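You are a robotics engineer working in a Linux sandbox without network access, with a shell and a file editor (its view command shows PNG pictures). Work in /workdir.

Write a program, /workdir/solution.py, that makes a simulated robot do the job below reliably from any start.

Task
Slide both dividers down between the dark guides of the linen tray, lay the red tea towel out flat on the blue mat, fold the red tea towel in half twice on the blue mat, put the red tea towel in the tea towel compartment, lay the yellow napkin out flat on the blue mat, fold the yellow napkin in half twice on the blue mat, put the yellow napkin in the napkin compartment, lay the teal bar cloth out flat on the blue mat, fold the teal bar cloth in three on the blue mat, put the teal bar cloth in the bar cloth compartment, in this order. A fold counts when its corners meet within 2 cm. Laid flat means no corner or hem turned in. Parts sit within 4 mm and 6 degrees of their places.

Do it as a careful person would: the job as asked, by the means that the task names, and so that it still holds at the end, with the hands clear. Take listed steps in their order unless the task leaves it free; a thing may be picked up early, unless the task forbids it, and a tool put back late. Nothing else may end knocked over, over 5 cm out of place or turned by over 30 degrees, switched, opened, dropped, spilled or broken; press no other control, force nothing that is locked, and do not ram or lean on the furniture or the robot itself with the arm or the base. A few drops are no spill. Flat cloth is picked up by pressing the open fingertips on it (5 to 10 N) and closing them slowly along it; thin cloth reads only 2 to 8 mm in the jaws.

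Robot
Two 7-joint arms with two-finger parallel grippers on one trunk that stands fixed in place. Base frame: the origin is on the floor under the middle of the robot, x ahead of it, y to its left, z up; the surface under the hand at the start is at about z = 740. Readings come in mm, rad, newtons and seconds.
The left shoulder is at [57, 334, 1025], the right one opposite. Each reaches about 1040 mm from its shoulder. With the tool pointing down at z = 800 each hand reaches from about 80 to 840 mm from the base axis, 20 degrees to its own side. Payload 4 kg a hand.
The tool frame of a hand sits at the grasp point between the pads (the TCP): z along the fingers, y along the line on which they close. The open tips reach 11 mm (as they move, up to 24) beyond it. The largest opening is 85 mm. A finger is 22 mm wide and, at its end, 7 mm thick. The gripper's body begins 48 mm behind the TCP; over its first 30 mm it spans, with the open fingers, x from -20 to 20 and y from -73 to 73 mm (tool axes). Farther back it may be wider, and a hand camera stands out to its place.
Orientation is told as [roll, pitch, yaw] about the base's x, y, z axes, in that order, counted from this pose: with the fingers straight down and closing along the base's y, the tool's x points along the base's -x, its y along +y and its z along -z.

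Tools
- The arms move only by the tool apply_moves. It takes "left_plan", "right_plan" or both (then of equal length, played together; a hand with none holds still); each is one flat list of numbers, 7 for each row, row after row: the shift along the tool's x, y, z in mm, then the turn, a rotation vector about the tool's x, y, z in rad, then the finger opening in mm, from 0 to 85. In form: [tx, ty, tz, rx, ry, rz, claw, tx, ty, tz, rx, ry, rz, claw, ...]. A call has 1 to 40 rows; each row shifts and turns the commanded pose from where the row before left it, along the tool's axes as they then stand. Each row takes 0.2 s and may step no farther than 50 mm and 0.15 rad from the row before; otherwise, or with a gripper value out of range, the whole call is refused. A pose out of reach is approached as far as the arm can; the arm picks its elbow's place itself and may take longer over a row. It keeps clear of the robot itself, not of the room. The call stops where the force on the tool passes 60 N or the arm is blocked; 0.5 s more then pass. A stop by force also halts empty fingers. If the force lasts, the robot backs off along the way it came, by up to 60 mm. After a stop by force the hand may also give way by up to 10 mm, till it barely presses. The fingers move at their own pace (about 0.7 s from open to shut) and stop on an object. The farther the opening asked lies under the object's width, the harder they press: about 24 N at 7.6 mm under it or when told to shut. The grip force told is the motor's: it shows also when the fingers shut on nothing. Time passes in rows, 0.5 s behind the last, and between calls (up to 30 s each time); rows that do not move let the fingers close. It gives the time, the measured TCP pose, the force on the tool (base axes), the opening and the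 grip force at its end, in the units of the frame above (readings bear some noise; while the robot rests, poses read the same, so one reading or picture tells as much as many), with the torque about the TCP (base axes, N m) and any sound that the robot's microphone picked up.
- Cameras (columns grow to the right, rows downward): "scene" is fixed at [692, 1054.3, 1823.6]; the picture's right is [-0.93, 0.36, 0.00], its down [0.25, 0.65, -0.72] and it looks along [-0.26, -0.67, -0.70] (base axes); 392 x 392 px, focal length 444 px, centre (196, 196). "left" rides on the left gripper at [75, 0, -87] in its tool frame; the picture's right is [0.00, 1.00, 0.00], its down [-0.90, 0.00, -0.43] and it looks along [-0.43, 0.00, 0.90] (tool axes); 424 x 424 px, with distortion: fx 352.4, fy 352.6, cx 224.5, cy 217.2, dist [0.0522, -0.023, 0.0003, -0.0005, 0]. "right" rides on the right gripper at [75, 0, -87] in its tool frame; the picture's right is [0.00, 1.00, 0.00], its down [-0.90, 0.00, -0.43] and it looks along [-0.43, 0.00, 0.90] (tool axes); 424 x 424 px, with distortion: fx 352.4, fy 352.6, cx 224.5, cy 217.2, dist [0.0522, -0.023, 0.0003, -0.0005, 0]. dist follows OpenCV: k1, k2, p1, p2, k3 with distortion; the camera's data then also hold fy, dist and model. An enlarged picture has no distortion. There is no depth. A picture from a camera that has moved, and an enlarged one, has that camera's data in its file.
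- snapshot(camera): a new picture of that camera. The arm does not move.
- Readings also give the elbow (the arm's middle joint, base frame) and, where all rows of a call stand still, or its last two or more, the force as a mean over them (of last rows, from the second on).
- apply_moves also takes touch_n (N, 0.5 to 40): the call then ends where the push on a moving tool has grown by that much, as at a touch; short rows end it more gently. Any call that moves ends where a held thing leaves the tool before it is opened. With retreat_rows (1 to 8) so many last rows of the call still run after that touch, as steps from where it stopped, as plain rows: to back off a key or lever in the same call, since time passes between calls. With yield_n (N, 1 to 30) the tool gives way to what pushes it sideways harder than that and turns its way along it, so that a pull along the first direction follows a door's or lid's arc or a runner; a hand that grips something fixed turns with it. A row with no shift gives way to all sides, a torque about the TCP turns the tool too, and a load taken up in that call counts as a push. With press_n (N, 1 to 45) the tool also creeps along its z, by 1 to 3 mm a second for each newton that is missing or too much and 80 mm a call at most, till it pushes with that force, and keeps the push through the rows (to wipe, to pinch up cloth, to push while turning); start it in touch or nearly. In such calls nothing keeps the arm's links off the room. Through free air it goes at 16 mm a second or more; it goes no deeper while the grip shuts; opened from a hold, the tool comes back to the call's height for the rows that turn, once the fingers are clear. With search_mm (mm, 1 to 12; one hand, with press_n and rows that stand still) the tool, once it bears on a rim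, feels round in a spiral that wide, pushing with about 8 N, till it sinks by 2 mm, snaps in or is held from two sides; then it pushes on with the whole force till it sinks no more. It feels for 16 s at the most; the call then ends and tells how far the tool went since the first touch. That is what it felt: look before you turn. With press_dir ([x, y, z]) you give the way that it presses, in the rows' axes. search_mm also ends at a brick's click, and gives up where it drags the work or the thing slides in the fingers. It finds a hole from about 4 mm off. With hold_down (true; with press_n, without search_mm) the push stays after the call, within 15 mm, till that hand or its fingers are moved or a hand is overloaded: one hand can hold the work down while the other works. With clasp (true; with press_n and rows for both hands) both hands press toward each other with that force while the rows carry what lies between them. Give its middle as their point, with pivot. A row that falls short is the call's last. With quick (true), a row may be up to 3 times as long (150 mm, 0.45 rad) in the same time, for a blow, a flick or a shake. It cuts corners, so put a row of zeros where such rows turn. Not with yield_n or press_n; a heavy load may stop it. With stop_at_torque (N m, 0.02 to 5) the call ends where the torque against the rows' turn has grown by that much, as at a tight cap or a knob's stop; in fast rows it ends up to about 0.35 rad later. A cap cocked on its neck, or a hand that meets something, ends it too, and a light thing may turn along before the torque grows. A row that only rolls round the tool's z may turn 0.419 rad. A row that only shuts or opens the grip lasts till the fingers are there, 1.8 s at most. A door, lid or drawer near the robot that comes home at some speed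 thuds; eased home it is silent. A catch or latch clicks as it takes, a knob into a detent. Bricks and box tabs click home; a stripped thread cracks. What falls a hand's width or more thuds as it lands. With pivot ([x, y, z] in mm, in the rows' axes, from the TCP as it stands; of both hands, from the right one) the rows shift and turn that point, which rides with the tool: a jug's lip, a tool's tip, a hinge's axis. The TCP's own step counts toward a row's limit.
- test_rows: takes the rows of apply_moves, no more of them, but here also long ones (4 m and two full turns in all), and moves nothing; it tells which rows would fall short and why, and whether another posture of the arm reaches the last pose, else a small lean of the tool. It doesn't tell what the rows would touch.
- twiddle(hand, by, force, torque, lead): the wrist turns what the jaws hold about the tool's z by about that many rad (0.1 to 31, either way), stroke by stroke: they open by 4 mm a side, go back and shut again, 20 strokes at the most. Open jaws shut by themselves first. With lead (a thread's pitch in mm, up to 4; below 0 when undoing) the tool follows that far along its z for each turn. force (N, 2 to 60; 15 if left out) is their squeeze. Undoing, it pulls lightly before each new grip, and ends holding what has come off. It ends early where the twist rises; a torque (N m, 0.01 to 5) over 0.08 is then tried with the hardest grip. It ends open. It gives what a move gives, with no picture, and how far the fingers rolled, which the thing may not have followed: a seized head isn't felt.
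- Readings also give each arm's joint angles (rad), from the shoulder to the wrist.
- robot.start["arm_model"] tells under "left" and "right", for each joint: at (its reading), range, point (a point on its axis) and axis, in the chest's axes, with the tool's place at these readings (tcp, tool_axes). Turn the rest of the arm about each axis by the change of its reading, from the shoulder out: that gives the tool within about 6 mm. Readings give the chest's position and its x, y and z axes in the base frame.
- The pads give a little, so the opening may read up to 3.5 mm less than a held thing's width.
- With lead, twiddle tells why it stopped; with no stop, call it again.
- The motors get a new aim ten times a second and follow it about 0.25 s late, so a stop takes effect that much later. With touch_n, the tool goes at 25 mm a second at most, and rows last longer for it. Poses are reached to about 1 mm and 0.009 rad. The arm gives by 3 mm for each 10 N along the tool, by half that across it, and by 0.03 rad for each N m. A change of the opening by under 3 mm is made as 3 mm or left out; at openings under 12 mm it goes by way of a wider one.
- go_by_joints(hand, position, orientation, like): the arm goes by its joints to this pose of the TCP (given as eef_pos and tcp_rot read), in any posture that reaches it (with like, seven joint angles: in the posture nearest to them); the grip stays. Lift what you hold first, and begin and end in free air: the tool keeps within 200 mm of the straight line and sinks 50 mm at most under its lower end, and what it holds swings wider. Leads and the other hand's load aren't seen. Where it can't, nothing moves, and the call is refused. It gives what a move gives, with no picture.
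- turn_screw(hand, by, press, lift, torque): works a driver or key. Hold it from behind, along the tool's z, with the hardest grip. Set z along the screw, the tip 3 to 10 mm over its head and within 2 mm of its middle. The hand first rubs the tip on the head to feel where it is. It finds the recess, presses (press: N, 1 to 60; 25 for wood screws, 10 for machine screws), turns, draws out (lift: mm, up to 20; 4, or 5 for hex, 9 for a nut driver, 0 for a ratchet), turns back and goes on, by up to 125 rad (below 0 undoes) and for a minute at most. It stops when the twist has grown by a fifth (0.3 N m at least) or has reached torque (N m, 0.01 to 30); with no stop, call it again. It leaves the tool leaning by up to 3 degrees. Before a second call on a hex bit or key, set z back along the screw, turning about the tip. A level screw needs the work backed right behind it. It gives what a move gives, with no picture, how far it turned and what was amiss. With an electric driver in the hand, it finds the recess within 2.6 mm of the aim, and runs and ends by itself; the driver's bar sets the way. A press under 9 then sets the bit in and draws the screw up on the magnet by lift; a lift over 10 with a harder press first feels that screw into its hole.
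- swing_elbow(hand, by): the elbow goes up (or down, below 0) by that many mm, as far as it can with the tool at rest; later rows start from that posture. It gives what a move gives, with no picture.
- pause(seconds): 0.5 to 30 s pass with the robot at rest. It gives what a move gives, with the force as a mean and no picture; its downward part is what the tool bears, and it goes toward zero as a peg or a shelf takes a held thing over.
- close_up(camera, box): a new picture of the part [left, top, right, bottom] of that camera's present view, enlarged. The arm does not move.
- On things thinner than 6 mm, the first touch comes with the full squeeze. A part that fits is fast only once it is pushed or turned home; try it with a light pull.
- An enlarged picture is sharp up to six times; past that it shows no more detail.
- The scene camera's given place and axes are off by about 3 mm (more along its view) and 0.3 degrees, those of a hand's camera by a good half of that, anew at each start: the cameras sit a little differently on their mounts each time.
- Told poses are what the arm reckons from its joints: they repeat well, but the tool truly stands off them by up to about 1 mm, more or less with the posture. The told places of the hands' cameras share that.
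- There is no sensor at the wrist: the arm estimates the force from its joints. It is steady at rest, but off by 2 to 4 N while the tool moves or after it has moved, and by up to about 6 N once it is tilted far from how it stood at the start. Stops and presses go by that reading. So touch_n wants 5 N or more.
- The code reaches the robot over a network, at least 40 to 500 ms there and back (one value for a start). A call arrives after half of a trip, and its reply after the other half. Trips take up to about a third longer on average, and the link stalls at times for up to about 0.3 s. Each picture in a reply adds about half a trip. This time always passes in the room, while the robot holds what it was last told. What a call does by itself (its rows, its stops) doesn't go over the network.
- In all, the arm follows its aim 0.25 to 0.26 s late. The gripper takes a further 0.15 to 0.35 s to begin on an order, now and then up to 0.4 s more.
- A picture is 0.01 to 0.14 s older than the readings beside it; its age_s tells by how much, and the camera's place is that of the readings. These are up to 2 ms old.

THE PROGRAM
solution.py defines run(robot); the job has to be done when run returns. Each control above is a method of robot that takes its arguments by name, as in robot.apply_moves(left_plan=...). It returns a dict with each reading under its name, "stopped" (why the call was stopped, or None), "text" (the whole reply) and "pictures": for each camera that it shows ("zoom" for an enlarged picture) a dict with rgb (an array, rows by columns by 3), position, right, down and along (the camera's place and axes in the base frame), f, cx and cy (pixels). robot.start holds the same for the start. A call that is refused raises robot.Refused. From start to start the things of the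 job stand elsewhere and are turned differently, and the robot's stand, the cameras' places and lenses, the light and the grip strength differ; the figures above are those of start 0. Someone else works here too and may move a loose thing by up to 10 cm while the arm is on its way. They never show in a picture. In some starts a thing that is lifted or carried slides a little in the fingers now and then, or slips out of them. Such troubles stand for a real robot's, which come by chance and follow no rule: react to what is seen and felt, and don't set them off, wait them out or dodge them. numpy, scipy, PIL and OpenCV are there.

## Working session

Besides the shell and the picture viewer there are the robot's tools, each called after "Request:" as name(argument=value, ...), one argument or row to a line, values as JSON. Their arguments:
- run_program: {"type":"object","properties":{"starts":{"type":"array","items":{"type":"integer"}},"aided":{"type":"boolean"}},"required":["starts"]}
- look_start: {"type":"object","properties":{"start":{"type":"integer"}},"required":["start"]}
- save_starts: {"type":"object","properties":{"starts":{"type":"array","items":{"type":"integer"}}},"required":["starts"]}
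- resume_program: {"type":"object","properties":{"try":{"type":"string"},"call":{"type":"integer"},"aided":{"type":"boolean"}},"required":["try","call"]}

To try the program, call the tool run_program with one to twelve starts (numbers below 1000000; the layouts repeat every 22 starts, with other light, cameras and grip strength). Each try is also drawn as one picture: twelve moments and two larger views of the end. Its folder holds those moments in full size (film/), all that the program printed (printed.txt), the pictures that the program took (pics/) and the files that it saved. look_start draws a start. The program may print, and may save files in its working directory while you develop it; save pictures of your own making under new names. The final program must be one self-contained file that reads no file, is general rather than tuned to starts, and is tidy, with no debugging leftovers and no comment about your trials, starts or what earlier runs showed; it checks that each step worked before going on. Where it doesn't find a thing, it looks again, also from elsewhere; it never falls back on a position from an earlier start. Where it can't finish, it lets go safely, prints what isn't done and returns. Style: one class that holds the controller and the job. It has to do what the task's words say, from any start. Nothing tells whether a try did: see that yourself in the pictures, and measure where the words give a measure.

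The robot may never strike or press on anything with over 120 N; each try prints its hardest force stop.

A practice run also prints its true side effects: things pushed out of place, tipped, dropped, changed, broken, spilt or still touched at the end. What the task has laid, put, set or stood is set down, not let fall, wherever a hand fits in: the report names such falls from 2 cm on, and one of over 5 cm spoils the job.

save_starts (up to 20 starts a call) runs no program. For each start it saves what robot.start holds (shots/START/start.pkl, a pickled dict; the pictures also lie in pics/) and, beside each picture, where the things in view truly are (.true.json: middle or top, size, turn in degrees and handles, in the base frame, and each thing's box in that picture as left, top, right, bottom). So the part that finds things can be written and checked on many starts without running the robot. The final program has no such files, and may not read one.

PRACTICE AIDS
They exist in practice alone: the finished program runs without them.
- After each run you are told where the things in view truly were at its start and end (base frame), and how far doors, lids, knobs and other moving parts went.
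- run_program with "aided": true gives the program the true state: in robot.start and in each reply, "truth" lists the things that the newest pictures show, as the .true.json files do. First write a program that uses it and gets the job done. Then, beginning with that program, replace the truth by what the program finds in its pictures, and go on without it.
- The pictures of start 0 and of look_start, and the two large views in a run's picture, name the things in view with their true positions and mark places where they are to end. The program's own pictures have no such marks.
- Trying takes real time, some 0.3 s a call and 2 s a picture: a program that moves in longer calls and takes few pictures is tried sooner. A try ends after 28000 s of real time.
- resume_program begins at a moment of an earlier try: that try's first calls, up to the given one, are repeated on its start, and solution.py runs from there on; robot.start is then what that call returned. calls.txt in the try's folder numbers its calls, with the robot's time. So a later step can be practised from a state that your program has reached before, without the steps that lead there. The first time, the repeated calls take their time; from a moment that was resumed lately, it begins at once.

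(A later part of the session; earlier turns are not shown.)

Request:
run_program(
  starts=[144,145,146,147,148,149,150,151,152,153,154,155],
  aided=true,
)

```text
start 144: the program ran to its end; ended at 991 s after 366 calls; force stops 0; side effects: check towel is still touched; picture: runs/076_start144/film.png
truly, at the start (base frame, mm): bamboo divider middle [672.0, -78.0, 766.0], turned -89.0 degrees; bamboo divider middle [722.0, -78.0, 766.0], turned -89.0 degrees; red tea towel middle [633.0, 453.0, 757.0], its own corners [[699.0, 509.0, 741.0], [743.0, 468.0, 751.0], [677.0, 360.0, 749.0], [502.0, 474.0, 741.0]], 23% lying open; blue mat top [440.0, 10.0, 742.0], turned -90.0 degrees; tea towel compartment top [676.0, -410.0, 748.0], turned -90.0 degrees; yellow napkin middle [364.0, 358.0, 756.0], its own corners [[343.0, 455.0, 741.0], [329.0, 322.0, 741.0], [381.0, 238.0, 756.0], [427.0, 463.0, 741.0]], 34% lying open; napkin compartment top [495.0, -410.0, 748.0], turned -90.0 degrees; teal bar cloth middle [695.0, 178.0, 762.0], its own corners [[758.0, 195.0, 744.0], [694.0, 96.0, 746.0], [751.0, 161.0, 762.0], [639.0, 281.0, 744.0]], 27% lying open; bar cloth compartment top [344.0, -410.0, 748.0], turned -90.0 degrees; bamboo linen tray middle [525.0, -410.0, 764.0], turned -90.0 degrees; divider rest middle [697.0, -78.0, 750.0], turned -89.0 degrees
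truly, at the end (base frame, mm): bamboo divider middle [672.0, -78.0, 766.0], turned -89.0 degrees; bamboo divider middle [722.0, -78.0, 766.0], turned -89.0 degrees; red tea towel middle [439.0, 3.0, 1020.0], its own corners [[440.0, 18.0, 791.0], [476.0, 8.0, 880.0], [440.0, 0.0, 1288.0], [464.0, -17.0, 1036.0]], 9% lying open; blue mat top [440.0, 10.0, 742.0], turned -90.0 degrees; tea towel compartment top [676.0, -410.0, 748.0], turned -90.0 degrees; yellow napkin middle [364.0, 358.0, 756.0], its own corners [[343.0, 455.0, 741.0], [329.0, 322.0, 741.0], [381.0, 238.0, 756.0], [427.0, 463.0, 741.0]], 34% lying open; napkin compartment top [495.0, -410.0, 748.0], turned -90.0 degrees; teal bar cloth middle [695.0, 178.0, 762.0], its own corners [[758.0, 195.0, 744.0], [694.0, 96.0, 746.0], [751.0, 161.0, 762.0], [639.0, 281.0, 744.0]], 27% lying open; bar cloth compartment top [344.0, -410.0, 748.0], turned -90.0 degrees

start 145: the program ran to its end; ended at 1033 s after 482 calls; force stops 0; side effects: none; picture: runs/076_start145/film.png
truly, at the start (base frame, mm): bamboo divider middle [725.0, -168.0, 766.0], turned -80.0 degrees; bamboo divider middle [774.0, -160.0, 766.0], turned -80.0 degrees; red tea towel middle [662.0, 315.0, 758.0], its own corners [[751.0, 336.0, 741.0], [758.0, 265.0, 741.0], [698.0, 208.0, 741.0], [553.0, 363.0, 750.0]], 23% lying open; blue mat top [440.0, -90.0, 742.0], turned -90.0 degrees; tea towel compartment top [676.0, -510.0, 748.0], turned -90.0 degrees; yellow napkin middle [368.0, 321.0, 756.0], its own corners [[320.0, 402.0, 741.0], [333.0, 264.0, 742.0], [401.0, 288.0, 784.0], [410.0, 398.0, 741.0]], 32% lying open; napkin compartment top [495.0, -510.0, 748.0], turned -90.0 degrees;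 teal bar cloth middle [751.0, 57.0, 762.0], its own corners [[815.0, 68.0, 744.0], [734.0, -24.0, 747.0], [804.0, 39.0, 770.0], [702.0, 164.0, 743.0]], 26% lying open; bar cloth compartment top [344.0, -510.0, 748.0], turned -90.0 degrees; bamboo linen tray middle [525.0, -510.0, 764.0], turned -90.0 degrees; divider rest middle [749.0, -164.0, 750.0], turned -80.0 degrees
truly, at the end (base frame, mm): bamboo divider middle [725.0, -168.0, 766.0], turned -80.0 degrees; bamboo divider middle [774.0, -160.0, 766.0], turned -80.0 degrees; red tea towel middle [662.0, 315.0, 758.0], its own corners [[751.0, 336.0, 741.0], [758.0, 265.0, 741.0], [698.0, 208.0, 741.0], [553.0, 363.0, 750.0]], 23% lying open; blue mat top [440.0, -90.0, 742.0], turned -90.0 degrees; tea towel compartment top [676.0, -510.0, 748.0], turned -90.0 degrees; yellow napkin middle [451.0, -119.0, 747.0], its own corners [[380.0, -183.0, 744.0], [378.0, -184.0, 743.0], [385.0, -174.0, 746.0], [389.0, -179.0, 745.0]], 26% lying open; napkin compartment top [495.0, -510.0, 748.0], turned -90.0 degrees; teal bar cloth middle [751.0, 57.0, 762.0], its own corners [[815.0, 68.0, 744.0], [734.0, -24.0, 747.0], [804.0, 39.0, 770.0], [702.0, 164.0, 743.0]], 26% lying open; bar cloth compartment top [344.0, -510.0, 748.0], turned -90.0 degrees; bamboo linen tray middle [525.0, -510.0, 764.0], turned -90.0 degrees; divider rest middle [749.0, -164.0, 750.0], turned -80.0 degrees

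start 146: the program ran to its end; ended at 985 s after 486 calls; force stops 0; side effects: none; picture: runs/076_start146/film.png
truly, at the start (base frame, mm): bamboo divider middle [681.0, -198.0, 766.0], turned -93.0 degrees; bamboo divider middle [731.0, -201.0, 766.0], turned -93.0 degrees; red tea towel middle [643.0, 360.0, 756.0], its own corners [[734.0, 389.0, 741.0], [762.0, 333.0, 741.0], [678.0, 256.0, 742.0], [550.0, 441.0, 747.0]], 23% lying open; blue mat top [440.0, -90.0, 742.0], turned -90.0 degrees; tea towel compartment top [676.0, -510.0, 748.0], turned -90.0 degrees; yellow napkin middle [377.0, 307.0, 758.0], its own corners [[349.0, 382.0, 741.0], [338.0, 268.0, 742.0], [379.0, 202.0, 744.0], [432.0, 407.0, 741.0]], 30% lying open; napkin compartment top [495.0, -510.0, 748.0], turned -90.0 degrees; teal bar cloth middle [701.0, 60.0, 761.0], its own corners [[765.0, 57.0, 744.0], [689.0, 7.0, 742.0], [766.0, 49.0, 769.0], [669.0, 173.0, 743.0]], 27% lying open; bar cloth compartment top [344.0, -510.0, 748.0], turned -90.0 degrees; bamboo linen tray middle [525.0, -510.0, 764.0], turned -90.0 degrees; divider rest middle [706.0, -199.0, 750.0], turned -93.0 degrees
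truly, at the end (base frame, mm): bamboo divider middle [681.0, -198.0, 766.0], turned -93.0 degrees; bamboo divider middle [731.0, -201.0, 766.0], turned -93.0 degrees; red tea towel middle [442.0, -93.0, 749.0], its own corners [[369.0, -190.0, 745.0], [375.0, -198.0, 744.0], [366.0, -168.0, 747.0], [367.0, -168.0, 745.0]], 25% lying open; blue mat top [440.0, -90.0, 742.0], turned -90.0 degrees; tea towel compartment top [676.0, -510.0, 748.0], turned -90.0 degrees; yellow napkin middle [377.0, 307.0, 758.0], its own corners [[349.0, 382.0, 741.0], [338.0, 268.0, 742.0], [379.0, 202.0, 744.0], [432.0, 407.0, 741.0]], 30% lying open; napkin compartment top [495.0, -510.0, 748.0], turned -90.0 degrees; teal bar cloth middle [701.0, 60.0, 761.0], its own corners [[765.0, 57.0, 744.0], [689.0, 7.0, 742.0], [766.0, 49.0, 769.0], [669.0, 173.0, 743.0]], 27% lying open; bar cloth compartment top [344.0, -510.0, 748.0], turned -90.0 degrees; bamboo linen tray middle [525.0, -510.0, 764.0], turned -90.0 degrees; divider rest middle [706.0, -199.0, 750.0], turned -93.0 degrees

start 147: the program ran to its end; ended at 952 s after 571 calls; force stops 0; side effects: none; picture: runs/076_start147/film.png
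truly, at the start (base frame, mm): bamboo divider middle [698.0, -191.0, 766.0], turned -88.0 degrees; bamboo divider middle [747.0, -189.0, 766.0], turned -88.0 degrees; red tea towel middle [637.0, 341.0, 761.0], its own corners [[712.0, 396.0, 741.0], [750.0, 344.0, 747.0], [682.0, 291.0, 741.0], [546.0, 403.0, 741.0]], 23% lying open; blue mat top [440.0, -90.0, 742.0], turned -90.0 degrees; tea towel compartment top [676.0, -510.0, 748.0], turned -90.0 degrees; yellow napkin middle [354.0, 324.0, 756.0], its own corners [[332.0, 409.0, 741.0], [308.0, 276.0, 742.0], [391.0, 210.0, 754.0], [386.0, 435.0, 741.0]], 33% lying open; napkin compartment top [495.0, -510.0, 748.0], turned -90.0 degrees; teal bar cloth middle [756.0, 67.0, 762.0], its own corners [[819.0, 45.0, 750.0], [727.0, -13.0, 744.0], [799.0, 44.0, 774.0], [734.0, 185.0, 743.0]], 25% lying open; bar cloth compartment top [344.0, -510.0, 748.0], turned -90.0 degrees; divider rest middle [722.0, -190.0, 750.0], turned -88.0 degrees; bamboo linen tray middle [525.0, -510.0, 764.0], turned -90.0 degrees
truly, at the end (base frame, mm): bamboo divider middle [698.0, -191.0, 766.0], turned -88.0 degrees; bamboo divider middle [747.0, -189.0, 766.0], turned -88.0 degrees; red tea towel middle [637.0, 341.0, 761.0], its own corners [[712.0, 396.0, 741.0], [750.0, 344.0, 747.0], [682.0, 291.0, 741.0], [546.0, 403.0, 741.0]], 23% lying open; blue mat top [440.0, -90.0, 742.0], turned -90.0 degrees; tea towel compartment top [676.0, -510.0, 748.0], turned -90.0 degrees; yellow napkin middle [442.0, -114.0, 746.0], its own corners [[379.0, -185.0, 745.0], [379.0, -177.0, 744.0], [388.0, -181.0, 743.0], [369.0, -170.0, 745.0]], 26% lying open; napkin compartment top [495.0, -510.0, 748.0], turned -90.0 degrees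; teal bar cloth middle [756.0, 67.0, 762.0], its own corners [[819.0, 45.0, 750.0], [727.0, -13.0, 744.0], [799.0, 44.0, 774.0], [734.0, 185.0, 743.0]], 25% lying open; bar cloth compartment top [344.0, -510.0, 748.0], turned -90.0 degrees

start 148: the program ran to its end; ended at 829 s after 399 calls; force stops 0; side effects: none; picture: runs/076_start148/film.png
truly, at the start (base frame, mm): bamboo divider middle [720.0, -79.0, 766.0], turned -80.0 degrees; bamboo divider middle [769.0, -70.0, 766.0], turned -80.0 degrees; red tea towel middle [630.0, 439.0, 759.0], its own corners [[723.0, 472.0, 741.0], [761.0, 417.0, 748.0], [679.0, 350.0, 741.0], [535.0, 507.0, 741.0]], 24% lying open; blue mat top [440.0, 10.0, 742.0], turned -90.0 degrees; tea towel compartment top [676.0, -410.0, 748.0], turned -90.0 degrees; yellow napkin middle [354.0, 381.0, 757.0], its own corners [[361.0, 461.0, 741.0], [305.0, 335.0, 741.0], [363.0, 280.0, 774.0], [408.0, 455.0, 741.0]], 27% lying open; napkin compartment top [495.0, -410.0, 748.0], turned -90.0 degrees; teal bar cloth middle [737.0, 158.0, 763.0], its own corners [[810.0, 166.0, 743.0], [731.0, 94.0, 745.0], [802.0, 139.0, 779.0], [681.0, 274.0, 743.0]], 27% lying open; bar cloth compartment top [344.0, -410.0, 748.0], turned -90.0 degrees; bamboo linen tray middle [525.0, -410.0, 764.0], turned -90.0 degrees; divider rest middle [745.0, -74.0, 750.0], turned -80.0 degrees
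truly, at the end (base frame, mm): bamboo divider middle [720.0, -79.0, 766.0], turned -80.0 degrees; bamboo divider middle [769.0, -70.0, 766.0], turned -80.0 degrees; red tea towel middle [630.0, 439.0, 759.0], its own corners [[723.0, 472.0, 741.0], [761.0, 417.0, 748.0], [679.0, 350.0, 741.0], [535.0, 507.0, 741.0]], 24% lying open; blue mat top [440.0, 10.0, 742.0], turned -90.0 degrees; tea towel compartment top [676.0, -410.0, 748.0], turned -90.0 degrees; yellow napkin middle [444.0, -4.0, 747.0], its own corners [[390.0, -77.0, 743.0], [377.0, -66.0, 743.0], [396.0, -76.0, 743.0], [388.0, -72.0, 743.0]], 26% lying open; napkin compartment top [495.0, -410.0, 748.0], turned -90.0 degrees; teal bar cloth middle [737.0, 158.0, 763.0], its own corners [[810.0, 166.0, 743.0], [731.0, 94.0, 745.0], [802.0, 139.0, 779.0], [681.0, 274.0, 743.0]], 27% lying open; bar cloth compartment top [344.0, -410.0, 748.0], turned -90.0 degrees

start 149: the program ran to its end; ended at 1040 s after 448 calls; force stops 0; side effects: none; picture: runs/076_start149/film.png
truly, at the start (base frame, mm): bamboo divider middle [713.0, -191.0, 766.0], turned -100.0 degrees; bamboo divider middle [762.0, -200.0, 766.0], turned -100.0 degrees; red tea towel middle [695.0, 307.0, 759.0], its own corners [[778.0, 350.0, 741.0], [807.0, 301.0, 741.0], [755.0, 241.0, 741.0], [577.0, 350.0, 741.0]], 22% lying open; blue mat top [440.0, -90.0, 742.0], turned -90.0 degrees; tea towel compartment top [676.0, -510.0, 748.0], turned -90.0 degrees; yellow napkin middle [428.0, 329.0, 755.0], its own corners [[377.0, 406.0, 741.0], [394.0, 280.0, 742.0], [504.0, 213.0, 742.0], [450.0, 450.0, 742.0]], 37% lying open; napkin compartment top [495.0, -510.0, 748.0], turned -90.0 degrees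; teal bar cloth middle [732.0, 77.0, 763.0], its own corners [[790.0, 98.0, 743.0], [723.0, 20.0, 743.0], [797.0, 73.0, 754.0], [692.0, 189.0, 746.0]], 26% lying open; bar cloth compartment top [344.0, -510.0, 748.0], turned -90.0 degrees
truly, at the end (base frame, mm): bamboo divider middle [713.0, -191.0, 766.0], turned -100.0 degrees; bamboo divider middle [762.0, -200.0, 766.0], turned -100.0 degrees; red tea towel middle [497.0, -116.0, 745.0], its own corners [[570.0, 129.0, 743.0], [333.0, 11.0, 749.0], [489.0, -362.0, 741.0], [410.0, -229.0, 743.0]], 64% lying open; blue mat top [440.0, -90.0, 742.0], turned -90.0 degrees; tea towel compartment top [676.0, -510.0, 748.0], turned -90.0 degrees; yellow napkin middle [428.0, 329.0, 755.0], its own corners [[377.0, 406.0, 741.0], [394.0, 280.0, 742.0], [504.0, 213.0, 742.0], [450.0, 450.0, 742.0]], 37% lying open; napkin compartment top [495.0, -510.0, 748.0], turned -90.0 degrees; teal bar cloth middle [732.0, 77.0, 763.0], its own corners [[790.0, 98.0, 743.0], [723.0, 20.0, 743.0], [797.0, 73.0, 754.0], [692.0, 189.0, 746.0]], 26% lying open; bar cloth compartment top [344.0, -510.0, 748.0], turned -90.0 degrees

start 150: the program ran to its end; ended at 927 s after 431 calls; force stops 0; side effects: table napkin is still touched; picture: runs/076_start150/film.png
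truly, at the start (base frame, mm): bamboo divider middle [705.0, -185.0, 766.0], turned -90.0 degrees; bamboo divider middle [755.0, -186.0, 766.0], turned -90.0 degrees; red tea towel middle [630.0, 338.0, 757.0], its own corners [[714.0, 385.0, 741.0], [755.0, 340.0, 743.0], [683.0, 256.0, 741.0], [502.0, 357.0, 741.0]], 24% lying open; blue mat top [440.0, -90.0, 742.0], turned -90.0 degrees; tea towel compartment top [676.0, -510.0, 748.0], turned -90.0 degrees; yellow napkin middle [364.0, 275.0, 755.0], its own corners [[353.0, 360.0, 741.0], [323.0, 237.0, 741.0], [379.0, 218.0, 765.0], [417.0, 378.0, 741.0]], 29% lying open; napkin compartment top [495.0, -510.0, 748.0], turned -90.0 degrees; teal bar cloth middle [752.0, 64.0, 763.0], its own corners [[815.0, 57.0, 744.0], [722.0, 11.0, 745.0], [813.0, 47.0, 749.0], [723.0, 176.0, 745.0]], 27% lying open; bar cloth compartment top [344.0, -510.0, 748.0], turned -90.0 degrees; divider rest middle [730.0, -186.0, 750.0], turned -90.0 degrees; bamboo linen tray middle [525.0, -510.0, 764.0], turned -90.0 degrees
truly, at the end (base frame, mm): bamboo divider middle [705.0, -185.0, 766.0], turned -90.0 degrees; bamboo divider middle [755.0, -186.0, 766.0], turned -90.0 degrees; red tea towel middle [630.0, 338.0, 757.0], its own corners [[714.0, 385.0, 741.0], [755.0, 340.0, 743.0], [683.0, 256.0, 741.0], [502.0, 357.0, 741.0]], 24% lying open; blue mat top [440.0, -90.0, 742.0], turned -90.0 degrees; tea towel compartment top [676.0, -510.0, 748.0], turned -90.0 degrees; yellow napkin middle [435.0, -95.0, 976.0], its own corners [[445.0, 34.0, 923.0], [374.0, -120.0, 800.0], [522.0, -117.0, 937.0], [440.0, -76.0, 1178.0]], 14% lying open; napkin compartment top [495.0, -510.0, 748.0], turned -90.0 degrees;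 teal bar cloth middle [752.0, 64.0, 763.0], its own corners [[815.0, 57.0, 744.0], [722.0, 11.0, 745.0], [813.0, 47.0, 749.0], [723.0, 176.0, 745.0]], 27% lying open; bar cloth compartment top [344.0, -510.0, 748.0], turned -90.0 degrees; divider rest middle [730.0, -186.0, 750.0], turned -90.0 degrees

start 151: the program ran to its end; ended at 884 s after 521 calls; force stops 0; side effects: none; picture: runs/076_start151/film.png
truly, at the start (base frame, mm): bamboo divider middle [652.0, -52.0, 766.0], turned -97.0 degrees; bamboo divider middle [701.0, -58.0, 766.0], turned -97.0 degrees; red tea towel middle [604.0, 455.0, 758.0], its own corners [[697.0, 488.0, 741.0], [721.0, 436.0, 744.0], [644.0, 396.0, 748.0], [477.0, 509.0, 741.0]], 23% lying open; blue mat top [390.0, 10.0, 742.0], turned -90.0 degrees; tea towel compartment top [626.0, -410.0, 748.0], turned -90.0 degrees; yellow napkin middle [326.0, 436.0, 758.0], its own corners [[317.0, 515.0, 741.0], [278.0, 405.0, 742.0], [304.0, 337.0, 742.0], [399.0, 526.0, 742.0]], 30% lying open; napkin compartment top [445.0, -410.0, 748.0], turned -90.0 degrees; teal bar cloth middle [719.0, 178.0, 763.0], its own corners [[791.0, 170.0, 744.0], [694.0, 101.0, 745.0], [762.0, 143.0, 773.0], [674.0, 292.0, 743.0]], 30% lying open; bar cloth compartment top [294.0, -410.0, 748.0], turned -90.0 degrees; divider rest middle [677.0, -55.0, 750.0], turned -97.0 degrees; bamboo linen tray middle [475.0, -410.0, 764.0], turned -90.0 degrees
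truly, at the end (base frame, mm): bamboo divider middle [652.0, -52.0, 766.0], turned -97.0 degrees; bamboo divider middle [701.0, -58.0, 766.0], turned -97.0 degrees; red tea towel middle [445.0, 23.0, 751.0], its own corners [[380.0, -70.0, 751.0], [380.0, -62.0, 750.0], [385.0, -66.0, 753.0], [394.0, -57.0, 759.0]], 24% lying open; blue mat top [390.0, 10.0, 742.0], turned -90.0 degrees; tea towel compartment top [626.0, -410.0, 748.0], turned -90.0 degrees; yellow napkin middle [326.0, 436.0, 758.0], its own corners [[317.0, 515.0, 741.0], [278.0, 405.0, 742.0], [304.0, 337.0, 742.0], [399.0, 526.0, 742.0]], 30% lying open; napkin compartment top [445.0, -410.0, 748.0], turned -90.0 degrees; teal bar cloth middle [719.0, 178.0, 763.0], its own corners [[791.0, 170.0, 744.0], [694.0, 101.0, 745.0], [762.0, 143.0, 773.0], [674.0, 292.0, 743.0]], 30% lying open; bar cloth compartment top [294.0, -410.0, 748.0], turned -90.0 degrees; bamboo linen tray middle [475.0, -410.0, 764.0], turned -90.0 degrees; divider rest middle [677.0, -55.0, 750.0], turned -97.0 degrees

start 152: the program ran to its end; ended at 1025 s after 552 calls; force stops 0; side effects: none; picture: runs/076_start152/film.png
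truly, at the start (base frame, mm): bamboo divider middle [722.0, -53.0, 766.0], turned -66.0 degrees; bamboo divider middle [768.0, -33.0, 766.0], turned -66.0 degrees; red tea towel middle [632.0, 439.0, 759.0], its own corners [[719.0, 463.0, 741.0], [743.0, 404.0, 741.0], [679.0, 342.0, 741.0], [538.0, 476.0, 763.0]], 23% lying open; blue mat top [440.0, 10.0, 742.0], turned -90.0 degrees; tea towel compartment top [676.0, -410.0, 748.0], turned -90.0 degrees; yellow napkin middle [354.0, 432.0, 756.0], its own corners [[344.0, 520.0, 741.0], [296.0, 396.0, 742.0], [372.0, 316.0, 759.0], [412.0, 474.0, 741.0]], 33% lying open; napkin compartment top [495.0, -410.0, 748.0], turned -90.0 degrees; teal bar cloth middle [711.0, 174.0, 763.0], its own corners [[775.0, 189.0, 743.0], [706.0, 115.0, 743.0], [775.0, 168.0, 782.0], [655.0, 276.0, 743.0]], 26% lying open; bar cloth compartment top [344.0, -410.0, 748.0], turned -90.0 degrees; divider rest middle [745.0, -43.0, 750.0], turned -66.0 degrees; bamboo linen tray middle [525.0, -410.0, 764.0], turned -90.0 degrees
truly, at the end (base frame, mm): bamboo divider middle [722.0, -53.0, 766.0], turned -66.0 degrees; bamboo divider middle [768.0, -33.0, 766.0], turned -66.0 degrees; red tea towel middle [632.0, 439.0, 759.0], its own corners [[719.0, 463.0, 741.0], [743.0, 404.0, 741.0], [679.0, 342.0, 741.0], [538.0, 476.0, 763.0]], 23% lying open; blue mat top [440.0, 10.0, 742.0], turned -90.0 degrees; tea towel compartment top [676.0, -410.0, 748.0], turned -90.0 degrees; yellow napkin middle [456.0, -18.0, 748.0], its own corners [[410.0, -75.0, 746.0], [376.0, -83.0, 744.0], [398.0, -89.0, 744.0], [401.0, -79.0, 745.0]], 25% lying open; napkin compartment top [495.0, -410.0, 748.0], turned -90.0 degrees; teal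 bar cloth middle [711.0, 174.0, 763.0], its own corners [[775.0, 189.0, 743.0], [706.0, 115.0, 743.0], [775.0, 168.0, 782.0], [655.0, 276.0, 743.0]], 26% lying open; bar cloth compartment top [344.0, -410.0, 748.0], turned -90.0 degrees; bamboo linen tray middle [525.0, -410.0, 764.0], turned -90.0 degrees; divider rest middle [745.0, -43.0, 750.0], turned -66.0 degrees

start 153: the program ran to its end; ended at 1040 s after 416 calls; force stops 0; side effects: none; picture: runs/076_start153/film.png
truly, at the start (base frame, mm): bamboo divider middle [725.0, -66.0, 766.0], turned -110.0 degrees; bamboo divider middle [772.0, -83.0, 766.0], turned -110.0 degrees; red tea towel middle [672.0, 401.0, 759.0], its own corners [[761.0, 451.0, 741.0], [792.0, 396.0, 741.0], [718.0, 306.0, 763.0], [531.0, 425.0, 741.0]], 26% lying open; blue mat top [440.0, 10.0, 742.0], turned -90.0 degrees; tea towel compartment top [676.0, -410.0, 748.0], turned -90.0 degrees; yellow napkin middle [389.0, 370.0, 756.0], its own corners [[362.0, 441.0, 741.0], [320.0, 310.0, 748.0], [397.0, 317.0, 771.0], [429.0, 441.0, 742.0]], 29% lying open; napkin compartment top [495.0, -410.0, 748.0], turned -90.0 degrees; teal bar cloth middle [732.0, 177.0, 763.0], its own corners [[790.0, 198.0, 743.0], [723.0, 120.0, 743.0], [797.0, 173.0, 754.0], [692.0, 289.0, 746.0]], 26% lying open; bar cloth compartment top [344.0, -410.0, 748.0], turned -90.0 degrees; bamboo linen tray middle [525.0, -410.0, 764.0], turned -90.0 degrees
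truly, at the end (base frame, mm): bamboo divider middle [725.0, -66.0, 766.0], turned -110.0 degrees; bamboo divider middle [772.0, -83.0, 766.0], turned -110.0 degrees; red tea towel middle [439.0, 24.0, 752.0], its own corners [[376.0, -35.0, 748.0], [373.0, -44.0, 746.0], [369.0, -56.0, 745.0], [339.0, -56.0, 743.0]], 26% lying open; blue mat top [440.0, 10.0, 742.0], turned -90.0 degrees; tea towel compartment top [676.0, -410.0, 748.0], turned -90.0 degrees; yellow napkin middle [389.0, 372.0, 755.0], its own corners [[362.0, 441.0, 741.0], [320.0, 310.0, 748.0], [397.0, 326.0, 760.0], [429.0, 441.0, 742.0]], 29% lying open; napkin compartment top [495.0, -410.0, 748.0], turned -90.0 degrees; teal bar cloth middle [732.0, 177.0, 763.0], its own corners [[790.0, 198.0, 743.0], [723.0, 120.0, 743.0], [797.0, 173.0, 754.0], [692.0, 289.0, 746.0]], 26% lying open; bar cloth compartment top [344.0, -410.0, 748.0], turned -90.0 degrees; bamboo linen tray middle [525.0, -410.0, 764.0], turned -90.0 degrees; divider rest middle [748.0, -75.0, 750.0], turned -110.0 degrees

start 154: the program ran to its end; ended at 995 s after 510 calls; force stops 0; side effects: none; picture: runs/076_start154/film.png
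truly, at the start (base frame, mm): bamboo divider middle [712.0, -68.0, 766.0], turned -89.0 degrees; bamboo divider middle [762.0, -68.0, 766.0], turned -89.0 degrees; red tea towel middle [656.0, 425.0, 757.0], its own corners [[727.0, 494.0, 741.0], [773.0, 451.0, 748.0], [735.0, 358.0, 741.0], [574.0, 442.0, 745.0]], 23% lying open; blue mat top [440.0, 10.0, 742.0], turned -90.0 degrees; tea towel compartment top [676.0, -410.0, 748.0], turned -90.0 degrees; yellow napkin middle [392.0, 437.0, 756.0], its own corners [[359.0, 529.0, 741.0], [352.0, 403.0, 742.0], [441.0, 320.0, 741.0], [436.0, 550.0, 741.0]], 37% lying open; napkin compartment top [495.0, -410.0, 748.0], turned -90.0 degrees; teal bar cloth middle [699.0, 153.0, 764.0], its own corners [[766.0, 145.0, 744.0], [678.0, 99.0, 745.0], [760.0, 135.0, 763.0], [671.0, 265.0, 743.0]], 26% lying open; bar cloth compartment top [344.0, -410.0, 748.0], turned -90.0 degrees; bamboo linen tray middle [525.0, -410.0, 764.0], turned -90.0 degrees; divider rest middle [737.0, -68.0, 750.0], turned -89.0 degrees
truly, at the end (base frame, mm): bamboo divider middle [712.0, -68.0, 766.0], turned -89.0 degrees; bamboo divider middle [762.0, -68.0, 766.0], turned -89.0 degrees; red tea towel middle [656.0, 425.0, 757.0], its own corners [[727.0, 494.0, 741.0], [773.0, 451.0, 748.0], [735.0, 358.0, 741.0], [574.0, 442.0, 745.0]], 23% lying open; blue mat top [440.0, 10.0, 742.0], turned -90.0 degrees; tea towel compartment top [676.0, -410.0, 748.0], turned -90.0 degrees; yellow napkin middle [448.0, -15.0, 746.0], its own corners [[380.0, -76.0, 745.0], [376.0, -56.0, 746.0], [374.0, -75.0, 747.0], [376.0, -73.0, 746.0]], 26% lying open; napkin compartment top [495.0, -410.0, 748.0], turned -90.0 degrees; teal bar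 cloth middle [699.0, 153.0, 764.0], its own corners [[766.0, 145.0, 744.0], [678.0, 99.0, 745.0], [760.0, 135.0, 762.0], [669.0, 265.0, 743.0]], 26% lying open; bar cloth compartment top [344.0, -410.0, 748.0], turned -90.0 degrees; bamboo linen tray middle [525.0, -410.0, 764.0], turned -90.0 degrees; divider rest middle [737.0, -68.0, 750.0], turned -89.0 degrees

start 155: the program ran to its end; ended at 950 s after 573 calls; force stops 0; side effects: table napkin is still touched; picture: runs/076_start155/film.png
truly, at the start (base frame, mm): bamboo divider middle [743.0, -114.0, 766.0], turned -101.0 degrees; bamboo divider middle [792.0, -124.0, 766.0], turned -101.0 degrees; red tea towel middle [656.0, 362.0, 758.0], its own corners [[732.0, 419.0, 741.0], [763.0, 350.0, 741.0], [724.0, 280.0, 741.0], [620.0, 453.0, 742.0]], 23% lying open; blue mat top [490.0, -40.0, 742.0], turned -90.0 degrees; tea towel compartment top [726.0, -460.0, 748.0], turned -90.0 degrees; yellow napkin middle [430.0, 330.0, 755.0], its own corners [[402.0, 426.0, 741.0], [385.0, 292.0, 743.0], [434.0, 267.0, 758.0], [477.0, 432.0, 741.0]], 33% lying open; napkin compartment top [545.0, -460.0, 748.0], turned -90.0 degrees; teal bar cloth middle [764.0, 107.0, 762.0], its own corners [[835.0, 109.0, 744.0], [753.0, 18.0, 746.0], [820.0, 66.0, 760.0], [694.0, 223.0, 746.0]], 27% lying open; bar cloth compartment top [394.0, -460.0, 748.0], turned -90.0 degrees; bamboo linen tray middle [575.0, -460.0, 764.0], turned -90.0 degrees; divider rest middle [768.0, -119.0, 750.0], turned -101.0 degrees
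truly, at the end (base frame, mm): bamboo divider middle [743.0, -114.0, 766.0], turned -101.0 degrees; bamboo divider middle [792.0, -124.0, 766.0], turned -101.0 degrees; red tea towel middle [656.0, 362.0, 758.0], its own corners [[732.0, 419.0, 741.0], [763.0, 350.0, 741.0], [724.0, 280.0, 741.0], [620.0, 453.0, 742.0]], 23% lying open; blue mat top [490.0, -40.0, 742.0], turned -90.0 degrees; tea towel compartment top [726.0, -460.0, 748.0], turned -90.0 degrees; yellow napkin middle [510.0, 7.0, 933.0], its own corners [[468.0, -66.0, 833.0], [485.0, -35.0, 1039.0], [484.0, -38.0, 1050.0], [476.0, -65.0, 837.0]], 11% lying open; napkin compartment top [545.0, -460.0, 748.0], turned -90.0 degrees; teal bar cloth middle [764.0, 107.0, 762.0], its own corners [[835.0, 109.0, 744.0], [753.0, 18.0, 746.0], [820.0, 66.0, 760.0], [694.0, 223.0, 746.0]], 27% lying open; bar cloth compartment top [394.0, -460.0, 748.0], turned -90.0 degrees; divider rest middle [768.0, -119.0, 750.0], turned -101.0 degrees
```

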